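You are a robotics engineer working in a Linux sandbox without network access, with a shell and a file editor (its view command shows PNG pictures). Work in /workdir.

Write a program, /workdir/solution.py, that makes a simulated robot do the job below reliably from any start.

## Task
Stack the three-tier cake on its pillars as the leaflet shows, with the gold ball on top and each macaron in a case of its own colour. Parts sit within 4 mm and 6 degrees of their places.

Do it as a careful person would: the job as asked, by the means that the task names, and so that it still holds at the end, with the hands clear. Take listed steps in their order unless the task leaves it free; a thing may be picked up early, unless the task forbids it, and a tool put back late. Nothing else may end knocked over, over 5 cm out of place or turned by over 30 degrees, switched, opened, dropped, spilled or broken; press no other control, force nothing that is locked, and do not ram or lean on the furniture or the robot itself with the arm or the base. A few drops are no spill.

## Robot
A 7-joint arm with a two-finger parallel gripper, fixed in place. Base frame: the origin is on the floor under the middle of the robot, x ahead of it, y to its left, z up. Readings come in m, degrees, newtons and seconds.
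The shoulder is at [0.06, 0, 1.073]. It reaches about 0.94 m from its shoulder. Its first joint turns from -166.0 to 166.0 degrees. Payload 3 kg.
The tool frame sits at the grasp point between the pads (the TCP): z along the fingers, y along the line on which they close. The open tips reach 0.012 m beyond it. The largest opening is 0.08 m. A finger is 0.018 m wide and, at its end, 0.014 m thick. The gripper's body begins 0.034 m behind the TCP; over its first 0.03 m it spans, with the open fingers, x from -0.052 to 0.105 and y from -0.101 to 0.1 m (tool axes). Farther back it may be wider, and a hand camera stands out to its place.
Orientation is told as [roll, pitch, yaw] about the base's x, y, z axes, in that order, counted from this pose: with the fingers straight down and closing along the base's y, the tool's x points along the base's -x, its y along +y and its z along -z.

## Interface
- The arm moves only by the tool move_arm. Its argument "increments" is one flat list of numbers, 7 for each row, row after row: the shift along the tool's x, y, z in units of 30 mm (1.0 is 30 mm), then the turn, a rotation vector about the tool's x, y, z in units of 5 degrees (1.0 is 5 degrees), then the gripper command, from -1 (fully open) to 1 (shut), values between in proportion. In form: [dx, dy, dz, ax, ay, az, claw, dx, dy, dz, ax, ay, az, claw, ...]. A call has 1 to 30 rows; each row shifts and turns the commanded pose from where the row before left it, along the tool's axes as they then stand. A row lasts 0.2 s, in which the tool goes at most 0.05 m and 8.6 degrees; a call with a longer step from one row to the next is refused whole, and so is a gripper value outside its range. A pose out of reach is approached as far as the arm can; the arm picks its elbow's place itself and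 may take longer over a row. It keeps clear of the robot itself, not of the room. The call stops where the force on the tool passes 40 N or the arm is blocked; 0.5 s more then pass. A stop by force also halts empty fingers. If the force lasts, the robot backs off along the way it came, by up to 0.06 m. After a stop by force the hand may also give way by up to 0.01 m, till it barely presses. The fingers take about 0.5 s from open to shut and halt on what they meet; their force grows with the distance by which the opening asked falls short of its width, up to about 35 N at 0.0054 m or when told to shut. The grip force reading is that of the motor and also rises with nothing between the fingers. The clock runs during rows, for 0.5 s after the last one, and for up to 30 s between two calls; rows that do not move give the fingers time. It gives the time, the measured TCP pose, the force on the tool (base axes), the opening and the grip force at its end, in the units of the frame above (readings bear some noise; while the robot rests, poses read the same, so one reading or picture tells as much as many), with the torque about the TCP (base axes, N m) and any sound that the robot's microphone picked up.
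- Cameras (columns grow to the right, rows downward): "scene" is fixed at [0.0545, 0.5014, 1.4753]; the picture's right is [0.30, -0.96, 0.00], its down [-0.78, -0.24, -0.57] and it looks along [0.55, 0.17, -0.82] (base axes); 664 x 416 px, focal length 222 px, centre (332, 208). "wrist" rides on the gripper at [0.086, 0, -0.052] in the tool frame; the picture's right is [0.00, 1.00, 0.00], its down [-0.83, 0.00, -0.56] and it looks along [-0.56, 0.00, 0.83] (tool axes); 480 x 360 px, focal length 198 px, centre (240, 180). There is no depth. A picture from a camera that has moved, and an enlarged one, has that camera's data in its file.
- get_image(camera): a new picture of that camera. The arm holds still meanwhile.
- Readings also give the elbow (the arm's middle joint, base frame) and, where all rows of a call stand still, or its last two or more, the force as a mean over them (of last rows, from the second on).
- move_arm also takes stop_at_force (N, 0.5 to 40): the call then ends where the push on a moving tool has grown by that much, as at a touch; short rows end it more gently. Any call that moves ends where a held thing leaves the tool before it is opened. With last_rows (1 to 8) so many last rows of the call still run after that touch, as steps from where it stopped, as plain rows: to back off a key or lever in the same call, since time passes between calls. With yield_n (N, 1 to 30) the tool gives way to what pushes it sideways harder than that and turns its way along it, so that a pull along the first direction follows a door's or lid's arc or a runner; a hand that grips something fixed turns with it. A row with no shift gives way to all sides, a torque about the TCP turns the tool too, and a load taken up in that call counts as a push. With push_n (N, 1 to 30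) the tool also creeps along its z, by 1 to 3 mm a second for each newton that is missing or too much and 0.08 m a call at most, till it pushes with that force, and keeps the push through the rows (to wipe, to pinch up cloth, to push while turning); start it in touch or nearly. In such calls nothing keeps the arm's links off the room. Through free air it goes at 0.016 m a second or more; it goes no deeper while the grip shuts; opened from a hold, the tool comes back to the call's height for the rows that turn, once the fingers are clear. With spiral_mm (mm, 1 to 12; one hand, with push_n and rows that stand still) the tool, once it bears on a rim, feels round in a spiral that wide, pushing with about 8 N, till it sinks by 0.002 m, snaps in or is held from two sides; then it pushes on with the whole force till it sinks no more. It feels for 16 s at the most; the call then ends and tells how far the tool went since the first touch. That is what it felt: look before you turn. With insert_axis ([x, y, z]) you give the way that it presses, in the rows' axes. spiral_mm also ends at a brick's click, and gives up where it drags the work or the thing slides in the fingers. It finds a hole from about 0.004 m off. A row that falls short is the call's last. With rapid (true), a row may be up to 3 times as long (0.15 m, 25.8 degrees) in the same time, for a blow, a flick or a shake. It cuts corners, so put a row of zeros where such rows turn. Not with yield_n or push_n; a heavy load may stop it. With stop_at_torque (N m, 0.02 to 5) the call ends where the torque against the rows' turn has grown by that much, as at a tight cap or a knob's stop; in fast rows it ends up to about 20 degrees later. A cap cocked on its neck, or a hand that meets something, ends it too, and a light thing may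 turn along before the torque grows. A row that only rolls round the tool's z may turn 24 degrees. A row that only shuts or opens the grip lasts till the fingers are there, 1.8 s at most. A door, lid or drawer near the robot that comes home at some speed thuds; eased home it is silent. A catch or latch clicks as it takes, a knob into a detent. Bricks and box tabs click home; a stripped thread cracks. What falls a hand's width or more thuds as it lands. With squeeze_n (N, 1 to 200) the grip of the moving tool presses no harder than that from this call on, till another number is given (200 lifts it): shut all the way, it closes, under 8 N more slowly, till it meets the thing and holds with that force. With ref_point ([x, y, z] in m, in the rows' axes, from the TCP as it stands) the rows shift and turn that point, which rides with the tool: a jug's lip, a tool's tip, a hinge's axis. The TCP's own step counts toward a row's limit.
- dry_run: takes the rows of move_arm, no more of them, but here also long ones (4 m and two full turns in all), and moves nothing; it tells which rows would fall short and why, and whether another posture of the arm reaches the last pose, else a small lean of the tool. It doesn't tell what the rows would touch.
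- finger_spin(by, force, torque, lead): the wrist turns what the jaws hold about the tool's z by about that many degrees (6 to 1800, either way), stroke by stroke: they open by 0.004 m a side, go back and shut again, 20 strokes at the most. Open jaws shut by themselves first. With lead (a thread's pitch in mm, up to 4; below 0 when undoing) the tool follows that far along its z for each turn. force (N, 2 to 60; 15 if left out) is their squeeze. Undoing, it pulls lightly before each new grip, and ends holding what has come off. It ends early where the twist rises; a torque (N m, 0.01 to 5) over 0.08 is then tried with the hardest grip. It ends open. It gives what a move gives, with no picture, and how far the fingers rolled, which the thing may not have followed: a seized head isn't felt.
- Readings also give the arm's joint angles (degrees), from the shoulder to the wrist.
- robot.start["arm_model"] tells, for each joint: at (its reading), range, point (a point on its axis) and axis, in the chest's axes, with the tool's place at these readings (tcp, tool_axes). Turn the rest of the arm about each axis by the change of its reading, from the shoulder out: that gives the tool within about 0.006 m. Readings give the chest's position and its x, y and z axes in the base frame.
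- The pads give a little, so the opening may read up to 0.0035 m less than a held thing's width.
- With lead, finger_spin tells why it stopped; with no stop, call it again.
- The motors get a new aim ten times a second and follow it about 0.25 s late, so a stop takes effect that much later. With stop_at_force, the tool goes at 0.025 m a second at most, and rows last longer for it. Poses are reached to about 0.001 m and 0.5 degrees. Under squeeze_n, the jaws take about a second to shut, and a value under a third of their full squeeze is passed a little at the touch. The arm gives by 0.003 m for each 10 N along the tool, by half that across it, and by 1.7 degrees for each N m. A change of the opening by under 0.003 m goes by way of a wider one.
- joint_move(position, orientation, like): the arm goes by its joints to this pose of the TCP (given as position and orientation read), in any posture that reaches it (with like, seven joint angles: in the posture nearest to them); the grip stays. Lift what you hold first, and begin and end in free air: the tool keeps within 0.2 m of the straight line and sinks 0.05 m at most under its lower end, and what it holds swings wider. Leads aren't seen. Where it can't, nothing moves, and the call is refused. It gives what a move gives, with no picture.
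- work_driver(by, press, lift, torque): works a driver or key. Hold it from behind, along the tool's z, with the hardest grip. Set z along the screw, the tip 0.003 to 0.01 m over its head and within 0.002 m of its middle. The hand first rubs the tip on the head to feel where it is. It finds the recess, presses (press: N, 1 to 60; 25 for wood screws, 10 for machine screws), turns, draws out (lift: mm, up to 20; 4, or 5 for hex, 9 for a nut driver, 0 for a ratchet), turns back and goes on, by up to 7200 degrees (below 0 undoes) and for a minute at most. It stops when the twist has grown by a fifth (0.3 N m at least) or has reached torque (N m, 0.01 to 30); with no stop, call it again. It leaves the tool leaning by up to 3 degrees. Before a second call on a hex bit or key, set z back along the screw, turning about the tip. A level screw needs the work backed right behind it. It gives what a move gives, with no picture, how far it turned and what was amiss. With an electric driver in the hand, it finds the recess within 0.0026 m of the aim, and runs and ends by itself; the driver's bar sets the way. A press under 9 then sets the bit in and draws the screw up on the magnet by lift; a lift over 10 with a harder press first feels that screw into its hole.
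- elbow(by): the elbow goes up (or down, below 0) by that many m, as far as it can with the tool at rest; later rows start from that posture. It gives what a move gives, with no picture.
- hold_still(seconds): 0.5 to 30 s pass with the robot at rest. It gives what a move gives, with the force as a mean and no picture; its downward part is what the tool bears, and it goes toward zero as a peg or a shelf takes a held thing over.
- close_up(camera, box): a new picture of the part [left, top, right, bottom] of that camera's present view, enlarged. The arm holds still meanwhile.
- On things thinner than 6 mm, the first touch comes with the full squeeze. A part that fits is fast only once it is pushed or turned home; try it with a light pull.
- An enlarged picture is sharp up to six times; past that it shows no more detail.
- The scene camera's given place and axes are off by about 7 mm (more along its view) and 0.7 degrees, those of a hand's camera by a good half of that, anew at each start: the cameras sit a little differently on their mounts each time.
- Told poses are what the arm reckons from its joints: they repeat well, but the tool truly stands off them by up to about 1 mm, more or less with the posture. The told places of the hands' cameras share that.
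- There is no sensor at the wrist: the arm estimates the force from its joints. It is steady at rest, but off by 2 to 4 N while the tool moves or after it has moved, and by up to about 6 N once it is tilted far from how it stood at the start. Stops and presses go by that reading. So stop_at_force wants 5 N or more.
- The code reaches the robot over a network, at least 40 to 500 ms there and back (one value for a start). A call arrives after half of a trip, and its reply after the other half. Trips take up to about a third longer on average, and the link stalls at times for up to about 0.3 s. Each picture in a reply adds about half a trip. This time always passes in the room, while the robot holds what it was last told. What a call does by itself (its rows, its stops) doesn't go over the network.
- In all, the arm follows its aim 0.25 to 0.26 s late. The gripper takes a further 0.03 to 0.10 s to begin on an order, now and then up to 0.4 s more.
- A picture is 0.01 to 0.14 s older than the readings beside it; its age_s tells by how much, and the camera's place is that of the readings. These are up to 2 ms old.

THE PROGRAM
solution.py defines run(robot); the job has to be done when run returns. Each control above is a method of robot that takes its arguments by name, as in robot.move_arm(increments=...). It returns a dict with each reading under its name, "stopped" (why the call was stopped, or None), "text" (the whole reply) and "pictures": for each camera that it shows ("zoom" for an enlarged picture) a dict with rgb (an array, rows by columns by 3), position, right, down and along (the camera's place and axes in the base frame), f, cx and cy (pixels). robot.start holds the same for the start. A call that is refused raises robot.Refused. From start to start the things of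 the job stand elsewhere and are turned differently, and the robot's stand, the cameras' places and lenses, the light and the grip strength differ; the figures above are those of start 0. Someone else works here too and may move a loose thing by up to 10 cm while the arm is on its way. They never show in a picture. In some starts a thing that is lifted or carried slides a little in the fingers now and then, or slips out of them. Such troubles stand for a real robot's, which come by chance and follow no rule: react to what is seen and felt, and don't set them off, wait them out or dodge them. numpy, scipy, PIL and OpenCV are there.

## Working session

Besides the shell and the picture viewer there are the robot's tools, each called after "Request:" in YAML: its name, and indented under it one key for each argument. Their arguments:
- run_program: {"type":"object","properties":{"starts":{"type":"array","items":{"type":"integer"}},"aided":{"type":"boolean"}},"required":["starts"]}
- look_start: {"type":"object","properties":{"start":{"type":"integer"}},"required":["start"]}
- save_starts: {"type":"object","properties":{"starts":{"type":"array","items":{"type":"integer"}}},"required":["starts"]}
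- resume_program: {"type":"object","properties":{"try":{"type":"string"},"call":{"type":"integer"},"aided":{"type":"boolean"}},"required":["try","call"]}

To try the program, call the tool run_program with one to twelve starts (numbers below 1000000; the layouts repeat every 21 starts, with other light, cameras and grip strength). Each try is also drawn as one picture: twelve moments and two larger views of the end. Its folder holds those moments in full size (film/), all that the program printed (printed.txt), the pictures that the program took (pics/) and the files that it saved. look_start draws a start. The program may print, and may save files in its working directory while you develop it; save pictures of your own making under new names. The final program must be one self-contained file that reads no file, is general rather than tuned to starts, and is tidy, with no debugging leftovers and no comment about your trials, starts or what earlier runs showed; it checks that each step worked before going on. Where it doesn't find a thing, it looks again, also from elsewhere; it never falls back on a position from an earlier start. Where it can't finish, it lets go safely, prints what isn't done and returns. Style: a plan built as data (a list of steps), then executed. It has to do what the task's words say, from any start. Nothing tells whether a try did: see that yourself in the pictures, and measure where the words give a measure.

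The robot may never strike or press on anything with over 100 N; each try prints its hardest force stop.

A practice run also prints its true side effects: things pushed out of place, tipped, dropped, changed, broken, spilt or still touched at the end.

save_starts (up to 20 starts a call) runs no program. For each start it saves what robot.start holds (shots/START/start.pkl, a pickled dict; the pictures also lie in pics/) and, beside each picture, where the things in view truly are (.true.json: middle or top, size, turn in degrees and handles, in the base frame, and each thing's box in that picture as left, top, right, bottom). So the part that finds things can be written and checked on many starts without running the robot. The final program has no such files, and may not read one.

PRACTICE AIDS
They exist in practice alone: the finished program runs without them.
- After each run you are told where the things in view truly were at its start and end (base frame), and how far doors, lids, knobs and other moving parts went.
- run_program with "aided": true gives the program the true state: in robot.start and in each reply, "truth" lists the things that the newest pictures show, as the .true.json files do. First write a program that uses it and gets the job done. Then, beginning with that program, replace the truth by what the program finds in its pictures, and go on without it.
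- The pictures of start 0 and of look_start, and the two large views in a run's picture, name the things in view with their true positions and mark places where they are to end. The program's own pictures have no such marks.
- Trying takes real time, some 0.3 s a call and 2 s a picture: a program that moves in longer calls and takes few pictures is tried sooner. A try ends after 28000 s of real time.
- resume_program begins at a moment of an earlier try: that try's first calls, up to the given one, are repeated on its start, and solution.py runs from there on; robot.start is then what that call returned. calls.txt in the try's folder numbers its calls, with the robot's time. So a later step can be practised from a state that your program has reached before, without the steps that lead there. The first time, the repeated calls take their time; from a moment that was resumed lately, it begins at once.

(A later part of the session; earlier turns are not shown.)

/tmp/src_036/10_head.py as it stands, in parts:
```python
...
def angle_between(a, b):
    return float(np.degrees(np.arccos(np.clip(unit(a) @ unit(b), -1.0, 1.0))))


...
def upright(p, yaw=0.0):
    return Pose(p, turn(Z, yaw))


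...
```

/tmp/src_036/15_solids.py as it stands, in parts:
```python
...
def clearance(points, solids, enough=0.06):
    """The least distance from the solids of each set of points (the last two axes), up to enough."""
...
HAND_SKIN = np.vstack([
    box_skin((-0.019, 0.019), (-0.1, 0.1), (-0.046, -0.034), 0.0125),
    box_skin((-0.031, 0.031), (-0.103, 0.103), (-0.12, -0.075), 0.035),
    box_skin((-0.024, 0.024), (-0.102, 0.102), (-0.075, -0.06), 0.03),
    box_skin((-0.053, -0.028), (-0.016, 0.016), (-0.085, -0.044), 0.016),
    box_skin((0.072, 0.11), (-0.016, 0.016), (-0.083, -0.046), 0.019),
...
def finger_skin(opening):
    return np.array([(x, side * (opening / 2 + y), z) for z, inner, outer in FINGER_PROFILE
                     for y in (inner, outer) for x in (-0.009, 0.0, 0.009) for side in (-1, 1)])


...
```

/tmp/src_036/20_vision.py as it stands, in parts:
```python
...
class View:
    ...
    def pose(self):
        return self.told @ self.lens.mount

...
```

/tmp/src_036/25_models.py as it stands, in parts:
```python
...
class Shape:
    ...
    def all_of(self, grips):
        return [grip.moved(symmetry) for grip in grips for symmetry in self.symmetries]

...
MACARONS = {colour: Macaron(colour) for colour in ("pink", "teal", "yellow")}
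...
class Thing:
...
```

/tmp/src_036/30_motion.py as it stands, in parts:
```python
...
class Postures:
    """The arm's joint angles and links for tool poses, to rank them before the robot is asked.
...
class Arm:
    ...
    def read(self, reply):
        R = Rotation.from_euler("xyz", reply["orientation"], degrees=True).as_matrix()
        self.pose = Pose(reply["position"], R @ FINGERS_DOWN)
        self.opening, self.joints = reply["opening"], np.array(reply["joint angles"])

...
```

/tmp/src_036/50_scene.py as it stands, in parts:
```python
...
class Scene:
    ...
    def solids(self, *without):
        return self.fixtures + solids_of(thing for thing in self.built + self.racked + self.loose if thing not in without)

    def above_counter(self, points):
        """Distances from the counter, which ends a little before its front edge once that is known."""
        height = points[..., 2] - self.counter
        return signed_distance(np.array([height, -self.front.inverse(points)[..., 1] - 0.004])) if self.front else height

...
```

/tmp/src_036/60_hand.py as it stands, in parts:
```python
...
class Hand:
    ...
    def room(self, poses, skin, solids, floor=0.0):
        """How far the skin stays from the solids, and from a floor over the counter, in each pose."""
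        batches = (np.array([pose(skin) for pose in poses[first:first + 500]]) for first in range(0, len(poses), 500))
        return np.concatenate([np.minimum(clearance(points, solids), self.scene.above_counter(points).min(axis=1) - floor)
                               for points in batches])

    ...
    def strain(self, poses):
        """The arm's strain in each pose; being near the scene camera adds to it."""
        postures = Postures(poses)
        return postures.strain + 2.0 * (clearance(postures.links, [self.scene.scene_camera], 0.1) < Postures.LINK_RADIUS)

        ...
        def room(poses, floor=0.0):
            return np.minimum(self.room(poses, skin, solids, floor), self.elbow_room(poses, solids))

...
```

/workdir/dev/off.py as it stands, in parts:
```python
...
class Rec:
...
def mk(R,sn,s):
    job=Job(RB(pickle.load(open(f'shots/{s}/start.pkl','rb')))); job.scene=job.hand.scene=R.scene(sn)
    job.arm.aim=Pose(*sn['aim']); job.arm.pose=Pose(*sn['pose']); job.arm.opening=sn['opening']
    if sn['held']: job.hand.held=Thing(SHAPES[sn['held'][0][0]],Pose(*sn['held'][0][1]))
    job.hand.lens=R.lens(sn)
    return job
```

```bash
cd /workdir; cat src/30*.py; sed -n 1,176p src/10*.py
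```

```text
# -------------------------------------------------------------------------------------- kinematics

def azimuth(point):
    return float(bearing(point - SHOULDER))


def angles_round(axis, a, b):
    """The turns about axes from directions a to directions b, which are square to them."""
    return np.degrees(np.arctan2(np.sum(axis * np.cross(a, b), axis=-1), np.sum(a * b, axis=-1)))


def spun(a, axis, angles):
    """Directions turned about axes that are square to them."""
    cos, sin, _ = heading(angles).T[..., None]
    return cos * a + sin * np.cross(axis, a)


class Postures:
    """The arm's joint angles and links for tool poses, to rank them before the robot is asked.

    The elbow is straight over the line from shoulder to wrist, or swivelled round it; the angles hold for the former.
    The robot's stand and the camera's pole on it are in the wrist's way, and the pole bounds the first joint.
    """
    UPPER_ARM, FOREARM, WRIST_OFFSET, HAND, LINK_RADIUS = 0.3266, 0.3928, 0.088, 0.21, 0.06
    SHOULDER_BEND, WRIST_BEND = 14.6, 12.1
    FOREARM_BALLS = ((0.37, 0.0), (0.3, 0.0), (0.22, 0.0), (0.15, 0.05), (0.075, 0.06), (0.0, 0.075), (0.0, 0.0))
    LOW, HIGH = np.array([[-158, -93, -158, 39, -158, -27, -205], [141, 93, 158, 168, 158, 173, 115]])
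    STAND, POLE = Block(Pose(), (-0.22, -0.13, 0.0), (0.16, 0.23, 0.745)), Drum(Pose((-0.2, 0.2, 0.0)), 0.057, 0.0, 1.4)

    def __init__(self, poses, swivel=0.0):
        R = np.array([pose.R for pose in poses])
        fingers = R[:, :, 2]
        wrist = flange = np.array([pose.p for pose in poses]) - self.HAND * fingers - SHOULDER
        for _ in range(4):
            reach, out = np.clip(np.linalg.norm(wrist, axis=1), 0.1, 0.719), unit(wrist)
            at_shoulder, at_wrist = (np.degrees(np.arccos((reach ** 2 + a ** 2 - b ** 2) / (2 * reach * a)))
                                     for a, b in itertools.permutations((self.UPPER_ARM, self.FOREARM)))
            side = spun(unit(np.cross(Z, out)), out, swivel)
            along = spun(out, side, at_wrist + self.WRIST_BEND)
            hinge = unit(np.cross(along, fingers))
            hinge[np.sum(hinge * side, axis=1) < -0.85] *= -1
            wrist = flange - self.WRIST_OFFSET * np.cross(fingers, hinge)
        lift = np.degrees(np.arccos(out[:, 2])) - at_shoulder - self.SHOULDER_BEND
        self.angles = np.column_stack([
            bearing(out), lift, 0 * lift, at_shoulder + at_wrist + self.SHOULDER_BEND + self.WRIST_BEND, angles_round(along, side, hinge),
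            angles_round(hinge, along, fingers), wrap(angles_round(fingers, hinge, R[:, :, 1]) + 45.0) - 45.0])
        self.links = SHOULDER + np.stack([wrist - back * along + aside * hinge for back, aside in self.FOREARM_BALLS] + [flange], axis=1)

    @property
    def bent(self):
        """Whether the elbow stays clear of full stretch, where it could flip over, as well as at the first pose."""
        return self.angles[:, 3].min() >= min(self.LOW[3], self.angles[0, 3])

    @property
    def strain(self):
        """Grows as a posture nears a joint's limit, full stretch, the stand or the wrist's singular line; infinite past a limit."""
        q, gaps = self.angles, np.array([clearance(self.links, [self.STAND], 0.12), clearance(self.links[:, -2:], [self.POLE], 0.12)])
        room = np.column_stack([np.minimum(q - self.LOW, self.HIGH - q) / 25, (gaps.T - self.LINK_RADIUS - 0.008) / [0.025, 0.05]])
        return (np.square(np.maximum(1 - room, 0)).sum(axis=1) + 4 * np.square(np.maximum(1 - np.abs(q[:, 5]) / 25, 0))
                + np.square(q[:, 4] / 110) + np.where(room.min(axis=1) < 0, np.inf, 0.0))


def winding(pose):
    """The hand's yaw, counted on past a half turn as the wrist's range has it."""
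    q = Postures([pose]).angles[0]
    by_joints = q[0] - q[4] - q[6]
    return by_joints + wrap(bearing(-swing(pose.axis, -Z) @ pose.R[:, 0]) - by_joints)


def line(start, goal, step=0.02):
    """Poses on a straight way on which the wrist doesn't wind past its limits and a load stays level."""
    yaw = winding(goal) - winding(start)
    unwound = Pose(goal.p, turn(Z, -yaw) @ goal.R)
    distance, angle = start.gap(unwound)
    count = max(1, int(np.ceil(max(distance / step, max(angle, abs(yaw)) / 10))))
    poses = [start.toward(unwound, k / count) for k in range(1, count + 1)]
    return [pose.turned(turn(Z, yaw * k / count), pose.p) for k, pose in enumerate(poses, 1)]


# --------------------------------------------------------------------------------------------- arm

class Arm:
    """Moves the tool along lists of poses and keeps track of the pose last commanded."""

    def __init__(self, robot):
        self.robot = robot
        self.claw = max(-1.0, 1 - 2 * robot.start["opening"] / FULL_OPENING)
        self.held_width = 0.0
        self.read(robot.start)
        self.home, self.aim, self.readings = self.pose, self.pose, 1

    def read(self, reply):
        R = Rotation.from_euler("xyz", reply["orientation"], degrees=True).as_matrix()
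        self.pose = Pose(reply["position"], R @ FINGERS_DOWN)
        self.opening, self.joints = reply["opening"], np.array(reply["joint angles"])

    def rows(self, path):
        return [float(v) for a, b in zip([self.aim] + path, path)
                for v in (*(a.R.T @ (b.p - a.p) / 0.03), *(turn_vector(a.R.T @ b.R) / 5), self.claw)]

    def can_follow(self, path):
        picks = np.unique(np.linspace(0, len(path) - 1, 30).round().astype(int))
        try:
            return "would fall short" not in self.robot.dry_run(increments=self.rows([path[k] for k in picks]))
        except self.robot.Refused:
            return False

    def paced(self, path, speed):
        """One pose for each row, starting and ending gently."""
        knots = [self.aim] + path
        efforts = [max(d / (0.2 * speed), a / min(8.0, 50 * speed), 1e-9)
                   for d, a in (p.gap(q) for p, q in zip(knots, path))]
        marks = np.concatenate([[0.0], np.cumsum(efforts)])
        count = int(np.ceil(marks[-1])) + (2 if marks[-1] > 1 else 0)
        pace = np.minimum(np.minimum(np.arange(1, count + 1), np.arange(count, 0, -1)), 2.5) if count > 3 else np.ones(count)
        places = np.interp(np.cumsum(pace) / pace.sum() * marks[-1], marks, np.arange(len(knots)))
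        legs = np.minimum(places.astype(int), len(path) - 1)
        return [knots[leg].toward(knots[leg + 1], place - leg) for leg, place in zip(legs, places)]

    def follow(self, path, speed=0.18, rest=0, **options):
        """Runs through the poses; gives the reason where the robot stopped early."""
        poses = self.paced(path, speed)
        poses += [poses[-1]] * rest
        for first in range(0, len(poses), 30):
            chunk = poses[first:first + 30]
            reply = self.robot.move_arm(increments=self.rows(chunk), **options)
            self.read(reply)
            self.aim, self.readings = (self.pose, 1) if reply["stopped"] else (chunk[-1], self.readings)
            if self.held_width and (self.opening < 0.4 * self.held_width or "left the tool" in str(reply["stopped"])):
                raise Slipped("it slipped from the fingers")
            if reply["stopped"]:
                return reply["stopped"]
        self.readings = min(self.readings + 1, 4)
        self.aim = self.aim.toward(self.pose, 1.0 if self.aim.gap(self.pose)[0] > 0.004 else 1 / self.readings)
        return None

    def move(self, path, speed=0.18, rest=0):
        stopped = self.follow(path, speed, rest)
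        if stopped:
            raise Trouble(f"the arm was stopped: {stopped}")

    def touch(self, goal, force, speed=0.025):
        """Goes straight toward a pose and tells whether the tool met something first."""
        return self.follow([goal], speed, stop_at_force=force) is not None

    def feel_to(self, goal, speed=0.025):
        """Goes gently to a pose that should be free."""
        self.touch(goal, 7.0, speed)
        if self.pose.gap(goal)[0] > 0.003:
            raise Trouble("the fingers met something on the way")

    @property
    def askew(self):
        """Whether the elbow has swivelled or the wrist has flipped on the way."""
        return abs(self.joints[2]) > 20 or self.joints[3] < 28 or abs(self.joints[4] - Postures([self.aim]).angles[0, 4]) > 70

    def pose_at(self, joints):
        pose, model, chest = self.home, self.robot.start["arm_model"], self.robot.start["chest position"]
        for point, axis, change in list(zip(model["point"], model["axis"], joints - model["at"]))[::-1]:
            pose = pose.turned(turn(axis, change), np.add(chest, point))
        return pose

    def go_by_joints(self, goal, like):
        """Tells whether the robot went to the pose."""
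        orientation = Rotation.from_matrix(goal.R @ FINGERS_DOWN).as_euler("xyz", degrees=True)
        try:
            self.read(self.robot.joint_move(position=goal.p.tolist(), orientation=orientation.tolist(), like=like.tolist()))
        except self.robot.Refused:
            return False
        self.aim, self.readings = self.pose, 1
        return True

    def raise_elbow(self):
        with suppress(self.robot.Refused):
            self.read(self.robot.elbow(by=0.3))

    def set_opening(self, width, **options):
        self.claw = float(np.clip(1 - 2 * width / FULL_OPENING, -1, 1))
        self.read(self.robot.move_arm(increments=self.rows([self.aim]), **options))

    def squeeze(self, force):
        """Shuts the fingers with at most that force and gives it time to build up."""
        self.set_opening(0.0, squeeze_n=force)
        self.read(self.robot.move_arm(increments=self.rows([self.aim] * 4)))
"""Stacks the three-tier cake in the leaflet's order.

The hand camera is calibrated on the bottom tier's sockets, every part is measured just before it is
gripped and again in the hand, and every placing is felt home and then checked in a picture.
Lengths are in metres, angles in degrees, and a part's origin is the middle of its underside.
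"""
import itertools
from contextlib import suppress
from dataclasses import dataclass, replace
from functools import cached_property

import cv2
import numpy as np
from scipy.ndimage import gaussian_filter1d
from scipy.optimize import least_squares
from scipy.spatial.transform import Rotation

X, Y, Z = np.eye(3)

USUAL_COUNTER_HEIGHT = 0.74
SHOULDER = np.array([0.06, 0.0, 1.073])
FINGER_TIP, FULL_OPENING, CEILING = 0.012, 0.08, 1.13


class Trouble(Exception):
    """An attempt at a step has failed."""


class NoWay(Trouble):
    """The arm can't get to a pose."""


class Lost(Trouble):
    """A part isn't in sight anywhere on the counter."""


class Slipped(Trouble):
    """The held part has left the fingers."""


# ---------------------------------------------------------------------------------------- geometry

def unit(v):
    return v / np.maximum(np.linalg.norm(v, axis=-1, keepdims=True), 1e-12)


def flat(v):
    return np.asarray(v) * [1.0, 1.0, 0.0]


def heading(angle):
    a = np.radians(angle)
    return np.stack([np.cos(a), np.sin(a), np.zeros_like(a)], axis=-1)


def bearing(v):
    return np.degrees(np.arctan2(v[..., 1], v[..., 0]))


def wrap(angle, period=360.0):
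    return (angle + period / 2) % period - period / 2


def turn(axis, angle=1.0):
    return Rotation.from_rotvec(np.radians(angle) * np.asarray(axis, float)).as_matrix()


def turn_vector(R):
    return np.degrees(Rotation.from_matrix(R).as_rotvec())


def angle_between(a, b):
    return float(np.degrees(np.arccos(np.clip(unit(a) @ unit(b), -1.0, 1.0))))


def swing(a, b):
    """The smallest rotation that takes direction a to direction b."""
    return turn(unit(np.cross(a, b)), angle_between(a, b))


def pointing(axis):
    """Axes with z along a direction and y level."""
    return turn(Z, bearing(axis)) @ turn(Y, angle_between(axis, Z))


FINGERS_DOWN = np.diag([-1.0, 1.0, -1.0])


def hand_axes(yaw, pitch=0.0):
    """Fingers down and turned by yaw; a positive pitch raises the camera's side."""
    return turn(Z, yaw) @ FINGERS_DOWN @ turn(Y, pitch)


class Pose:
    def __init__(self, p=(0.0, 0.0, 0.0), R=np.eye(3)):
        self.p, self.R = np.array(p, float), np.array(R, float)

    def __matmul__(self, other):
        return Pose(self.p + self.R @ other.p, self.R @ other.R)

    def __call__(self, points):
        return np.asarray(points) @ self.R.T + self.p

    @property
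    def inverse(self):
        return Pose(-self.R.T @ self.p, self.R.T)

    @property
    def axis(self):
        return self.R[:, 2]

    @property
    def yaw(self):
        return float(bearing(swing(self.axis, Z) @ self.R[:, 0]))

    @property
    def lean(self):
        return angle_between(self.axis, Z)

    @property
    def unspun(self):
        """The same axis, with y level."""
        return Pose(self.p, pointing(self.axis))

    def shifted(self, shift):
        return Pose(self.p + shift, self.R)

    def turned(self, R, pivot):
        return Pose(pivot + R @ (self.p - pivot), R @ self.R)

    def toward(self, other, share):
        return Pose(self.p + share * (other.p - self.p), self.R @ turn(turn_vector(self.R.T @ other.R), share))

    def gap(self, other):
        """Distance and angle to another pose."""
        return float(np.linalg.norm(other.p - self.p)), float(np.linalg.norm(turn_vector(self.R.T @ other.R)))


def upright(p, yaw=0.0):
    return Pose(p, turn(Z, yaw))


def spin(yaw):
    return upright(np.zeros(3), yaw)


def circle(radius, z=0.0, count=48):
    return radius * heading(np.arange(count) * 360.0 / count) + z * Z


def span(reach, step):
    return np.arange(-np.floor(reach / step), np.floor(reach / step) + 1) * step


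def directions(count):
    """Directions spread evenly over the sphere, from straight up to straight down."""
    z = np.linspace(1, -1, count)[:, None]
    return np.sqrt(1 - z ** 2) * heading(137.508 * np.arange(count)) + z * Z


def apart(a, b):
    return float(np.linalg.norm(flat(a - b)))


def cheapest(costs, count):
    """The numbers of the lowest costs that are finite."""
    return [k for k in np.argsort(costs)[:count] if np.isfinite(costs[k])]


CAMERA = Pose([0.086, 0.0, -0.052], np.array([[0, 1, 0], [-0.8274, 0, -0.5616], [-0.5616, 0, 0.8274]]).T)


def camera_at(position, axes):
    """The tool pose that puts the hand camera at a position."""
    return Pose(position - axes @ CAMERA.p, axes)
```

```bash
cd /workdir; cat dev/ed.py; grep -n "HAND_SKIN\|def finger_skin\|def finger_solids" -A8 src/15*.py | head -60; grep -n "def can_shove" -A14 src/50*.py; cat > dev/t_far.py <<'E'
exec(open('/workdir/dev/t_fail.py').read().split("if __name__")[0])
R=Rec('runs/030_start101'); it=[i for i in R.items if i['name']=='survey'][0]; job=mk(R,it['after'],6); sc=job.scene
sc.loose=[t for t in sc.loose if t.shape is not MACARONS['teal']]; th=Thing(MACARONS['teal'],upright([.825,.435,sc.counter])); sc.loose.append(th)
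sh=th.shape; so=sc.solids(th); h=job.hand
for t in sc.loose: print(t.shape.name,t.pose.p)
print([ (type(s).__name__, s.pose.p) for s in sc.fixtures], 'rack', getattr(sc,'rack',None) and sc.rack.pose.p)
G=sh.all_of(sh.spare_grips); poses=[th.pose@g.pose for g in G]
ok=np.isfinite(h.strain(poses))&(h.room(poses,finger_skin(G[0].opening),so,-.001)>.001)&(h.room(poses,HAND_SKIN,so)>.003)
np.set_printoptions(precision=3,linewidth=200)
for k in np.flatnonzero(ok):
    p=poses[k]; out=[]
    for sw in (-30,-15,0,15,30):
        L=Postures([p],sw).links
        c=[clearance(L,[s],.12)[0]-.06 for s in so]; j=int(np.argmin(c)); out.append('%.3f/%d/%.3f'%(c[j],j,sc.above_counter(L).min()-.06))
    print(k,'lean %.0f'%angle_between(p.axis,-Z),Postures([p]).angles[0].round(),out)
for j,s in enumerate(so): print(j,type(s).__name__,s.pose.p)
E
OMP_NUM_THREADS=1 python dev/t_far.py
```

```text
def sub(f,a,b):
    import glob
    f=glob.glob(f'/workdir/src/{f}*')[0] if f[0].isdigit() else '/workdir/'+f
    s=open(f).read(); assert s.count(a)==1,(f,a,s.count(a)); open(f,'w').write(s.replace(a,b))
def between(f,a,b,new):
    "replace from the start of a up to (not including) b"
    import glob
    f=glob.glob(f'/workdir/src/{f}*')[0] if f[0].isdigit() else '/workdir/'+f
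    s=open(f).read(); assert s.count(a)==1,(f,a,s.count(a)); i=s.index(a); j=s.index(b,i+1) if b else len(s)
    open(f,'w').write(s[:i]+new+s[j:])
57:HAND_SKIN = np.vstack([
58-    box_skin((-0.019, 0.019), (-0.1, 0.1), (-0.046, -0.034), 0.0125),
59-    box_skin((-0.031, 0.031), (-0.103, 0.103), (-0.12, -0.075), 0.035),
60-    box_skin((-0.024, 0.024), (-0.102, 0.102), (-0.075, -0.06), 0.03),
61-    box_skin((-0.053, -0.028), (-0.016, 0.016), (-0.085, -0.044), 0.016),
62-    box_skin((0.072, 0.11), (-0.016, 0.016), (-0.083, -0.046), 0.019),
63-    box_skin((0.03, 0.072), (-0.006, 0.006), (-0.095, -0.07), 0.02),
64-    box_skin((-0.045, 0.045), (-0.1, 0.1), (-0.17, -0.12), 0.05),
65-])
--
70:def finger_skin(opening):
71-    return np.array([(x, side * (opening / 2 + y), z) for z, inner, outer in FINGER_PROFILE
72-                     for y in (inner, outer) for x in (-0.009, 0.0, 0.009) for side in (-1, 1)])
73-
74-
75:def finger_solids(pose, opening):
76-    return [Block(pose @ spin(side), (-0.009, opening / 2, -0.034), (0.009, opening / 2 + 0.02, FINGER_TIP))
77-            for side in (0, 180)]
49:    def can_shove(self, thing, place, solids):
50-        """Whether a part gets to a place without coming nearer to the solids or the counter's edges than is safe, or than it is."""
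51-        room = clearance(np.array([thing.pose.toward(place, share)(thing.shape.skin) for share in np.linspace(0, 1, 8)]), solids)
52-        return room.min() > min(room[0], 0.004) - 0.002 and self.inland(place(thing.shape.middle)) > min(self.inland(thing.middle), 0.1)
53-
54-    def districts(self):
55-        """Points spread over the part of the counter that is within reach."""
56-        middle = self.front.inverse(self.cake.p)[0]
57-        points = [self.front([middle + along, inward, 0.0]) for along in span(0.9, 0.3) for inward in (0.15, 0.42)]
58-        return [point for point in points if apart(point, SHOULDER) < 0.85 and self.inland(point) > 0]
59-
60-    def parts(self, shape):
61-        return [thing for thing in self.racked + self.loose if thing.shape is shape]
62-
63-    def missing(self, shape):
pink macaron [0.65 0.   0.74]
yellow macaron [0.69 0.09 0.74]
yellow macaron [ 0.58 -0.02  0.74]
middle tier [0.2  0.66 0.74]
top tier [0.01 0.58 0.74]
yellow macaron [0.75 0.26 0.74]
pink macaron [0.4  0.16 0.74]
teal macaron [0.82 0.43 0.74]
Traceback (most recent call last):
  File "/workdir/dev/t_far.py", line 6, in <module>
    print([ (type(s).__name__, s.pose.p) for s in sc.fixtures], 'rack', getattr(sc,'rack',None) and sc.rack.pose.p)
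                               ^^^^^^
AttributeError: 'Block' object has no attribute 'pose'
```

```bash
cd /workdir; sed -n 1,56p src/15*.py; sed -n 1,48p src/50*.py; sed -i '/^print(\[ (type/d; /^for j,s in enumerate(so)/d' dev/t_far.py; echo "for j,s in enumerate(so): print(j,type(s).__name__,{k:(v.inverse.p if isinstance(v,Pose) else v) for k,v in vars(s).items() if k!='corners'})" >> dev/t_far.py;  OMP_NUM_THREADS=1 python dev/t_far.py | cut -c1-220
```

```text
# ------------------------------------------------------------------------------------------ solids

def signed_distance(beyond):
    return np.sqrt(np.square(np.maximum(beyond, 0)).sum(axis=0)) + np.minimum(np.max(beyond, axis=0), 0)


class Drum:
    """A cylinder round a pose's upright, with rounded edges."""

    def __init__(self, pose, radius, bottom, top, rounding=0.0):
        self.centre, self.axis, self.rounding = pose((bottom + top) / 2 * Z), pose.axis, rounding
        self.radius, self.half = radius - rounding, (top - bottom) / 2 - rounding
        self.size = np.hypot(radius, (top - bottom) / 2)

    def distance(self, points):
        d = points - self.centre
        along = d @ self.axis
        out = np.sqrt(np.maximum(np.einsum("...k,...k", d, d) - along ** 2, 0))
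        return signed_distance(np.array([out - self.radius, np.abs(along) - self.half])) - self.rounding


class Block:
    def __init__(self, pose, low, high):
        self.centre, self.axes = pose(np.add(low, high) / 2), pose.R
        self.half = np.subtract(high, low) / 2
        self.size, self.corners = np.linalg.norm(self.half), pose(list(itertools.product(*zip(low, high))))

    def distance(self, points):
        return signed_distance(np.moveaxis(np.abs((points - self.centre) @ self.axes) - self.half, -1, 0))


def clearance(points, solids, enough=0.06):
    """The least distance from the solids of each set of points (the last two axes), up to enough."""
    sets = points.reshape(-1, *points.shape[-2:])
    least = np.full(len(sets), enough)
    low, high = sets.min(axis=1), sets.max(axis=1)
    for solid in solids:
        near = np.linalg.norm(solid.centre - np.clip(solid.centre, low, high), axis=1) < solid.size + enough
        if near.any():
            least[near] = np.minimum(least[near], solid.distance(sets[near]).min(axis=1))
    return least.reshape(points.shape[:-2])


def hidden(points, eye, solids, margin=-0.0007):
    """Whether the line of sight to each point comes nearer than the margin to a solid."""
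    shares = np.linspace(0.0, 0.95, 40) ** 1.6
    return clearance(points[:, None] + shares[:, None] * (eye - points)[:, None], solids, 0.01) < margin


def box_skin(xs, ys, zs, spacing):
    axes = [np.linspace(lo, hi, max(2, int(np.ceil((hi - lo) / spacing)) + 1)) for lo, hi in (xs, ys, zs)]
    grid = np.array(list(itertools.product(*axes)))
    return grid[((grid == grid.min(axis=0)) | (grid == grid.max(axis=0))).any(axis=1)]



# ------------------------------------------------------------------------------------------- scene

class Scene:
    """What stands where. The first of the built and of the racked things carries the others."""
    SAFE_INLAND = 0.16

    def __init__(self, start):
        self.counter = USUAL_COUNTER_HEIGHT
        self.scene_camera = Drum(Pose(start["pictures"]["scene"]["position"]), 0.05, -0.02, 0.3)
        self.fixtures, self.built, self.racked, self.loose = [], [], [], []
        self.front = self.side = None
        self.covered, self.cases = [], []

    @property
    def cake(self):
        return self.built[0].pose

    def tier(self, shape):
        return next(thing for thing in self.built if thing.shape is shape)

    def solids(self, *without):
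        return self.fixtures + solids_of(thing for thing in self.built + self.racked + self.loose if thing not in without)

    def above_counter(self, points):
        """Distances from the counter, which ends a little before its front edge once that is known."""
        height = points[..., 2] - self.counter
        return signed_distance(np.array([height, -self.front.inverse(points)[..., 1] - 0.004])) if self.front else height

    def inland(self, points):
        """How far points lie within the counter's edges."""
        return np.minimum(self.front.inverse(points)[..., 1], self.side.inverse(points)[..., 1])

    def free_spots(self, thing, keep_off=()):
        """Some places on the counter, well apart, where a part can be left; the near, roomy and well reached first."""
        chart = Map(self.cake.p, 0.6, 0.01)
        spots, inside = chart.points, self.inland(chart.points)
        room = clearance(spots[:, :, None] + 0.01 * Z, self.solids(thing) + self.covered + list(keep_off), 0.2) - thing.shape.size
        way, reach = (np.linalg.norm(flat(spots - point), axis=2) for point in (thing.middle, SHOULDER))
        scores = 2 - 0.4 * way - np.abs(reach - 0.55) + 4 * np.minimum(room, 0.07) + 2 * np.minimum(inside, 0.11)
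        return [spot for spot, _ in chart.peaks([scores * (room > 0.012) * (inside > 0.06) * (inside < 0.4)], 0.0, 0.07, 5)]

    def can_slide(self, tier, spots, solids):
        """Whether a tier has a straight and free way over the counter to each spot."""
        lanes = np.linspace(tier.pose.p, spots, 20, axis=1)[:, :, None] + 0.01 * Z
        room = clearance(lanes, solids + self.covered, 0.15) - tier.shape.rim
        return room.min(axis=1) > np.minimum(0.012, room[:, 0] - 0.001)

pink macaron [0.65 0.   0.74]
yellow macaron [0.69 0.09 0.74]
yellow macaron [ 0.58 -0.02  0.74]
middle tier [0.2  0.66 0.74]
top tier [0.01 0.58 0.74]
yellow macaron [0.75 0.26 0.74]
pink macaron [0.4  0.16 0.74]
teal macaron [0.82 0.43 0.74]
445 lean 40 [  29.   81.    0.   46.  -33.   17. -138.] ['-0.041/6/0.057', '-0.043/7/0.051', '-0.057/7/0.049', '-0.047/6/0.050', '-0.053/6/0.051']
446 lean 40 [  30.   80.    0.   49.    1.   11. -181.] ['-0.027/6/0.075', '-0.041/6/0.070', '-0.043/6/0.067', '-0.049/7/0.055', '-0.058/6/0.051']
493 lean 50 [ 29.  81.   0.  51. -95.  11. -75.] ['-0.051/7/0.030', '-0.040/5/0.060', '-0.042/5/0.059', '-0.046/5/0.047', '-0.043/5/0.035']
494 lean 50 [  28.   83.    0.   50.  -30.   -3. -151.] ['-0.001/5/0.097', '-0.001/5/0.097', '-0.050/5/0.010', '-0.028/4/0.067', '-0.043/4/0.042']
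495 lean 50 [30. 81.  0. 51. 93. 12. 77.] ['-0.012/6/0.092', '-0.003/4/0.097', '-0.003/4/0.097', '-0.003/4/0.097', '-0.055/5/0.035']
496 lean 50 [29. 82.  0. 43. 68. 25. 92.] ['-0.016/5/0.095', '-0.015/5/0.096', '-0.016/5/0.094', '-0.023/5/0.089', '-0.036/5/0.079']
1405 lean 45 [  29.   81.    0.   49.  -59.   12. -111.] ['-0.050/6/0.032', '-0.052/7/0.024', '-0.047/6/0.033', '-0.042/6/0.036', '-0.045/6/0.034']
1406 lean 45 [  29.   81.    0.   51.   10.    3. -191.] ['-0.017/7/0.075', '-0.017/7/0.075', '-0.066/6/0.044', '-0.044/4/0.027', '-0.042/4/0.028']
1407 lean 45 [ 30.  81.   0.  49.  59.  12. 111.] ['-0.021/6/0.085', '-0.018/6/0.087', '-0.024/6/0.083', '-0.050/6/0.064', '-0.060/5/0.046']
1408 lean 45 [ 28.  83.   0.  40.  55.  27. 105.] ['-0.018/5/0.093', '-0.019/5/0.092', '-0.023/5/0.089', '-0.031/5/0.083', '-0.042/5/0.074']
1453 lean 45 [  29.   80.    0.   50.  -60.   11. -110.] ['-0.047/6/0.038', '-0.051/7/0.029', '-0.046/6/0.039', '-0.041/6/0.042', '-0.045/6/0.039']
1454 lean 45 [  29.   80.    0.   52.   12.    3. -193.] ['-0.012/7/0.081', '-0.012/7/0.081', '-0.066/6/0.049', '-0.040/9/0.033', '-0.040/9/0.033']
1455 lean 45 [ 30.  80.   0.  50.  60.  12. 110.] ['-0.017/6/0.090', '-0.013/6/0.093', '-0.019/6/0.088', '-0.045/6/0.070', '-0.059/5/0.050']
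1456 lean 45 [ 28.  82.   0.  42.  56.  27. 104.] ['-0.012/5/0.098', '-0.013/5/0.098', '-0.017/5/0.095', '-0.026/5/0.088', '-0.037/5/0.079']
2064 lean 32 [30. 81.  0. 43. -9. 25. 33.] ['-0.016/6/0.094', '-0.017/6/0.091', '-0.020/7/0.086', '-0.029/7/0.082', '-0.031/7/0.081']
2065 lean 32 [29. 81.  0. 42. 11. 25.  3.] ['-0.010/6/0.100', '-0.012/6/0.098', '-0.013/5/0.096', '-0.020/5/0.094', '-0.021/5/0.094']
2112 lean 32 [30. 81.  0. 43. -2. 24. 23.] ['-0.015/6/0.095', '-0.017/6/0.094', '-0.016/6/0.092', '-0.024/7/0.086', '-0.027/7/0.083']
2113 lean 32 [29. 82.  0. 40. 16. 27. -6.] ['-0.006/6/0.103', '-0.008/6/0.101', '-0.011/5/0.099', '-0.018/5/0.096', '-0.020/5/0.095']
2160 lean 32 [30. 81.  0. 43.  5. 24. 13.] ['-0.013/6/0.097', '-0.015/6/0.096', '-0.015/6/0.094', '-0.020/5/0.092', '-0.022/7/0.088']
2183 lean 32 [ 30.  82.   0.  41. -14.  26.  43.] ['-0.015/6/0.090', '-0.016/6/0.085', '-0.024/7/0.082', '-0.031/7/0.080', '-0.032/7/0.079']
2211 lean 32 [ 30.  81.   0.  42. -10.  25.  -4.] ['-0.016/6/0.094', '-0.017/6/0.090', '-0.021/7/0.085', '-0.029/7/0.082', '-0.031/7/0.080']
2212 lean 32 [ 29.  81.   0.  42.  10.  25. -35.] ['-0.011/6/0.099', '-0.013/6/0.098', '-0.014/5/0.095', '-0.020/5/0.094', '-0.021/5/0.093']
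2259 lean 32 [ 30.  81.   0.  43.  -4.  24. -14.] ['-0.015/6/0.095', '-0.018/6/0.094', '-0.015/6/0.090', '-0.025/7/0.085', '-0.028/7/0.083']
2260 lean 32 [ 29.  82.   0.  41.  15.  27. -44.] ['-0.007/6/0.103', '-0.009/6/0.101', '-0.012/5/0.098', '-0.018/5/0.096', '-0.020/5/0.094']
2306 lean 32 [ 30.  82.   0.  41. -15.  27.   5.] ['-0.015/6/0.088', '-0.015/6/0.085', '-0.024/7/0.081', '-0.031/7/0.080', '-0.033/7/0.079']
2307 lean 32 [ 30.  81.   0.  43.   3.  24. -25.] ['-0.014/6/0.097', '-0.016/6/0.095', '-0.015/6/0.094', '-0.020/5/0.091', '-0.023/7/0.087']
5535 lean 32 [  30.   81.    0.   42.  -10.   25. -184.] ['-0.016/6/0.094', '-0.017/6/0.090', '-0.021/7/0.085', '-0.029/7/0.082', '-0.031/7/0.080']
5583 lean 32 [  30.   81.    0.   43.   -4.   24. -194.] ['-0.015/6/0.095', '-0.018/6/0.094', '-0.015/6/0.090', '-0.025/7/0.085', '-0.028/7/0.083']
5630 lean 32 [  30.   82.    0.   41.  -15.   27. -175.] ['-0.015/6/0.088', '-0.015/6/0.085', '-0.024/7/0.081', '-0.031/7/0.080', '-0.033/7/0.079']
5631 lean 32 [  30.   81.    0.   43.    3.   24. -205.] ['-0.014/6/0.097', '-0.016/6/0.095', '-0.015/6/0.094', '-0.020/5/0.091', '-0.023/7/0.087']
5676 lean 32 [  30.   81.    0.   43.   -9.   25. -147.] ['-0.016/6/0.094', '-0.017/6/0.091', '-0.020/7/0.086', '-0.029/7/0.082', '-0.031/7/0.081']
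5677 lean 32 [  29.   81.    0.   42.   11.   25. -177.] ['-0.010/6/0.100', '-0.012/6/0.098', '-0.013/5/0.096', '-0.020/5/0.094', '-0.021/5/0.094']
5724 lean 32 [  30.   81.    0.   43.   -2.   24. -157.] ['-0.015/6/0.095', '-0.017/6/0.094', '-0.016/6/0.092', '-0.024/7/0.086', '-0.027/7/0.083']
5725 lean 32 [  29.   82.    0.   40.   16.   27. -186.] ['-0.006/6/0.103', '-0.008/6/0.101', '-0.011/5/0.099', '-0.018/5/0.096', '-0.020/5/0.095']
5771 lean 32 [  30.   82.    0.   41.  -14.   26. -137.] ['-0.015/6/0.090', '-0.016/6/0.085', '-0.024/7/0.082', '-0.031/7/0.080', '-0.032/7/0.079']
5772 lean 32 [  30.   81.    0.   43.    5.   24. -167.] ['-0.013/6/0.097', '-0.015/6/0.096', '-0.015/6/0.094', '-0.020/5/0.092', '-0.022/7/0.088']
5822 lean 37 [  30.   81.    0.   44.  -31.   24. -151.] ['-0.027/6/0.064', '-0.035/7/0.062', '-0.050/7/0.062', '-0.051/7/0.063', '-0.048/7/0.064']
5823 lean 37 [  29.   79.    0.   49.  -11.   16. -183.] ['-0.029/6/0.079', '-0.036/6/0.078', '-0.041/7/0.069', '-0.047/7/0.063', '-0.048/6/0.062']
5825 lean 37 [ 29.  82.   0.  41.  34.  28. 111.] ['-0.004/5/0.104', '-0.008/5/0.102', '-0.014/5/0.099', '-0.021/5/0.093', '-0.027/5/0.088']
5870 lean 37 [  30.   80.    0.   46.  -26.   20. -160.] ['-0.031/6/0.069', '-0.032/7/0.064', '-0.051/7/0.062', '-0.050/7/0.062', '-0.044/7/0.062']
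5871 lean 37 [  30.   79.    0.   49.    0.   15. -197.] ['-0.025/6/0.083', '-0.034/6/0.080', '-0.033/6/0.078', '-0.044/7/0.068', '-0.047/6/0.064']
5917 lean 37 [  31.   82.    0.   41.  -34.   28. -144.] ['-0.021/6/0.062', '-0.034/7/0.062', '-0.046/7/0.063', '-0.049/7/0.064', '-0.049/7/0.065']
5918 lean 37 [  29.   80.    0.   48.  -20.   17. -170.] ['-0.031/6/0.078', '-0.035/6/0.070', '-0.049/7/0.064', '-0.048/7/0.062', '-0.046/6/0.062']
5963 lean 37 [  30.   82.    0.   41.  -34.   27. -112.] ['-0.022/6/0.062', '-0.034/7/0.062', '-0.047/7/0.063', '-0.049/7/0.064', '-0.049/7/0.065']
5964 lean 37 [  29.   79.    0.   48.  -18.   17. -139.] ['-0.031/6/0.078', '-0.035/6/0.071', '-0.048/7/0.064', '-0.048/7/0.062', '-0.047/6/0.062']
5965 lean 37 [  30.   79.    0.   49.   12.   16. -179.] ['-0.022/6/0.088', '-0.028/6/0.084', '-0.033/6/0.080', '-0.037/5/0.078', '-0.040/6/0.071']
6011 lean 37 [  30.   81.    0.   44.  -31.   23. -119.] ['-0.028/6/0.065', '-0.035/7/0.062', '-0.051/7/0.062', '-0.051/7/0.063', '-0.047/7/0.064']
6012 lean 37 [  29.   79.    0.   49.   -9.   15. -151.] ['-0.028/6/0.080', '-0.036/6/0.078', '-0.040/7/0.070', '-0.047/7/0.064', '-0.048/6/0.062']
6013 lean 37 [  30.   80.    0.   47.   21.   18. -192.] ['-0.018/6/0.093', '-0.023/6/0.089', '-0.028/6/0.084', '-0.035/5/0.080', '-0.038/5/0.078']
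6059 lean 37 [  30.   80.    0.   46.  -26.   20. -128.] ['-0.031/6/0.070', '-0.032/7/0.065', '-0.051/7/0.062', '-0.050/7/0.062', '-0.043/7/0.062']
6060 lean 37 [  30.   79.    0.   49.    2.   15. -165.] ['-0.025/6/0.083', '-0.033/6/0.080', '-0.033/6/0.078', '-0.043/7/0.069', '-0.046/6/0.065']
6061 lean 37 [  30.   80.    0.   46.   27.   21. -202.] ['-0.013/6/0.097', '-0.017/6/0.094', '-0.021/6/0.089', '-0.031/5/0.084', '-0.036/5/0.080']
0 Block {'centre': array([0.546, 0.704, 0.853]), 'axes': array([[ 0.699,  0.358, -0.619],
       [-0.715,  0.35 , -0.605],
       [ 0.   ,  0.866,  0.501]]), 'half': array([0.21 , 0.165, 0.06 ]), 'size': np.float64(0.2737243138634199)}
1 Drum {'centre': array([0.361, 0.404, 0.746]), 'axis': array([0., 0., 1.]), 'rounding': 0.0, 'radius': 0.148, 'half': 0.006, 'size': np.float64(0.1481215716902842)}
2 Drum {'centre': array([0.361, 0.404, 0.776]), 'axis': array([0., 0., 1.]), 'rounding': 0.003, 'radius': 0.087, 'half': 0.032999999999999995, 'size': np.float64(0.09693296652842107)}
3 Block {'centre': array([0.642, 0.291, 0.756]), 'axes': array([[-0.692, -0.722,  0.   ],
       [ 0.722, -0.692,  0.   ],
       [ 0.   ,  0.   ,  1.   ]]), 'half': array([0.112, 0.046, 0.015]), 'size': np.float64(0.12206658019294224)}
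4 Drum {'centre': array([0.694, 0.276, 0.801]), 'axis': array([0., 0., 1.]), 'rounding': 0.003, 'radius': 0.005, 'half': 0.052, 'size': np.float64(0.055578772926361014)}
5 Drum {'centre': array([0.662, 0.31 , 0.801]), 'axis': array([0., 0., 1.]), 'rounding': 0.003, 'radius': 0.005, 'half': 0.052, 'size': np.float64(0.055578772926361014)}
6 Drum {'centre': array([0.63 , 0.343, 0.801]), 'axis': array([0., 0., 1.]), 'rounding': 0.003, 'radius': 0.005, 'half': 0.052, 'size': np.float64(0.055578772926361014)}
7 Drum {'centre': array([0.598, 0.376, 0.801]), 'axis': array([0., 0., 1.]), 'rounding': 0.003, 'radius': 0.005, 'half': 0.052, 'size': np.float64(0.055578772926361014)}
8 Drum {'centre': array([0.655, 0.239, 0.792]), 'axis': array([0., 0., 1.]), 'rounding': 0.003, 'radius': 0.004, 'half': 0.043, 'size': np.float64(0.046529560496527365)}
9 Drum {'centre': array([0.623, 0.272, 0.792]), 'axis': array([0., 0., 1.]), 'rounding': 0.003, 'radius': 0.004, 'half': 0.043, 'size': np.float64(0.046529560496527365)}
10 Drum {'centre': array([0.591, 0.305, 0.792]), 'axis': array([0., 0., 1.]), 'rounding': 0.003, 'radius': 0.004, 'half': 0.043, 'size': np.float64(0.046529560496527365)}
11 Drum {'centre': array([0.559, 0.339, 0.792]), 'axis': array([0., 0., 1.]), 'rounding': 0.003, 'radius': 0.004, 'half': 0.043, 'size': np.float64(0.046529560496527365)}
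12 Drum {'centre': array([0.653, 0.003, 0.753]), 'axis': array([-0.045,  0.03 ,  0.999]), 'rounding': 0.007, 'radius': 0.0137, 'half': 0.005, 'size': np.float64(0.023926763257908497)}
13 Drum {'centre': array([0.695, 0.085, 0.752]), 'axis': array([-0.016, -0.019,  1.   ]), 'rounding': 0.007, 'radius': 0.0137, 'half': 0.005, 'size': np.float64(0.023926763257908497)}
14 Drum {'centre': array([ 0.58 , -0.024,  0.752]), 'axis': array([ 0.023, -0.003,  1.   ]), 'rounding': 0.007, 'radius': 0.0137, 'half': 0.005, 'size': np.float64(0.023926763257908497)}
15 Drum {'centre': array([0.205, 0.656, 0.748]), 'axis': array([-0.003,  0.004,  1.   ]), 'rounding': 0.0, 'radius': 0.0592, 'half': 0.008, 'size': np.float64(0.059738095048302305)}
16 Drum {'centre': array([0.204, 0.656, 0.763]), 'axis': array([-0.003,  0.004,  1.   ]), 'rounding': 0.0, 'radius': 0.082, 'half': 0.00695, 'size': np.float64(0.08229400038884974)}
17 Drum {'centre': array([0.204, 0.656, 0.782]), 'axis': array([-0.003,  0.004,  1.   ]), 'rounding': 0.005, 'radius': 0.055, 'half': 0.021, 'size': np.float64(0.06539113089708726)}
18 Drum {'centre': array([0.014, 0.585, 0.748]), 'axis': array([-0.005, -0.002,  1.   ]), 'rounding': 0.0, 'radius': 0.0455, 'half': 0.008, 'size': np.float64(0.04619794367718113)}
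19 Drum {'centre': array([0.014, 0.585, 0.763]), 'axis': array([-0.005, -0.002,  1.   ]), 'rounding': 0.0, 'radius': 0.058, 'half': 0.00695, 'size': np.float64(0.05841491675933468)}
20 Drum {'centre': array([0.014, 0.585, 0.778]), 'axis': array([-0.005, -0.002,  1.   ]), 'rounding': 0.005, 'radius': 0.032, 'half': 0.016999999999999998, 'size': np.float64(0.043046486500061765)}
21 Drum {'centre': array([0.753, 0.262, 0.752]), 'axis': array([-0.028,  0.014,  1.   ]), 'rounding': 0.007, 'radius': 0.0137, 'half': 0.005, 'size': np.float64(0.023926763257908497)}
22 Drum {'centre': array([0.398, 0.159, 0.753]), 'axis': array([-0.116, -0.05 ,  0.992]), 'rounding': 0.007, 'radius': 0.0137, 'half': 0.005, 'size': np.float64(0.023926763257908497)}
```

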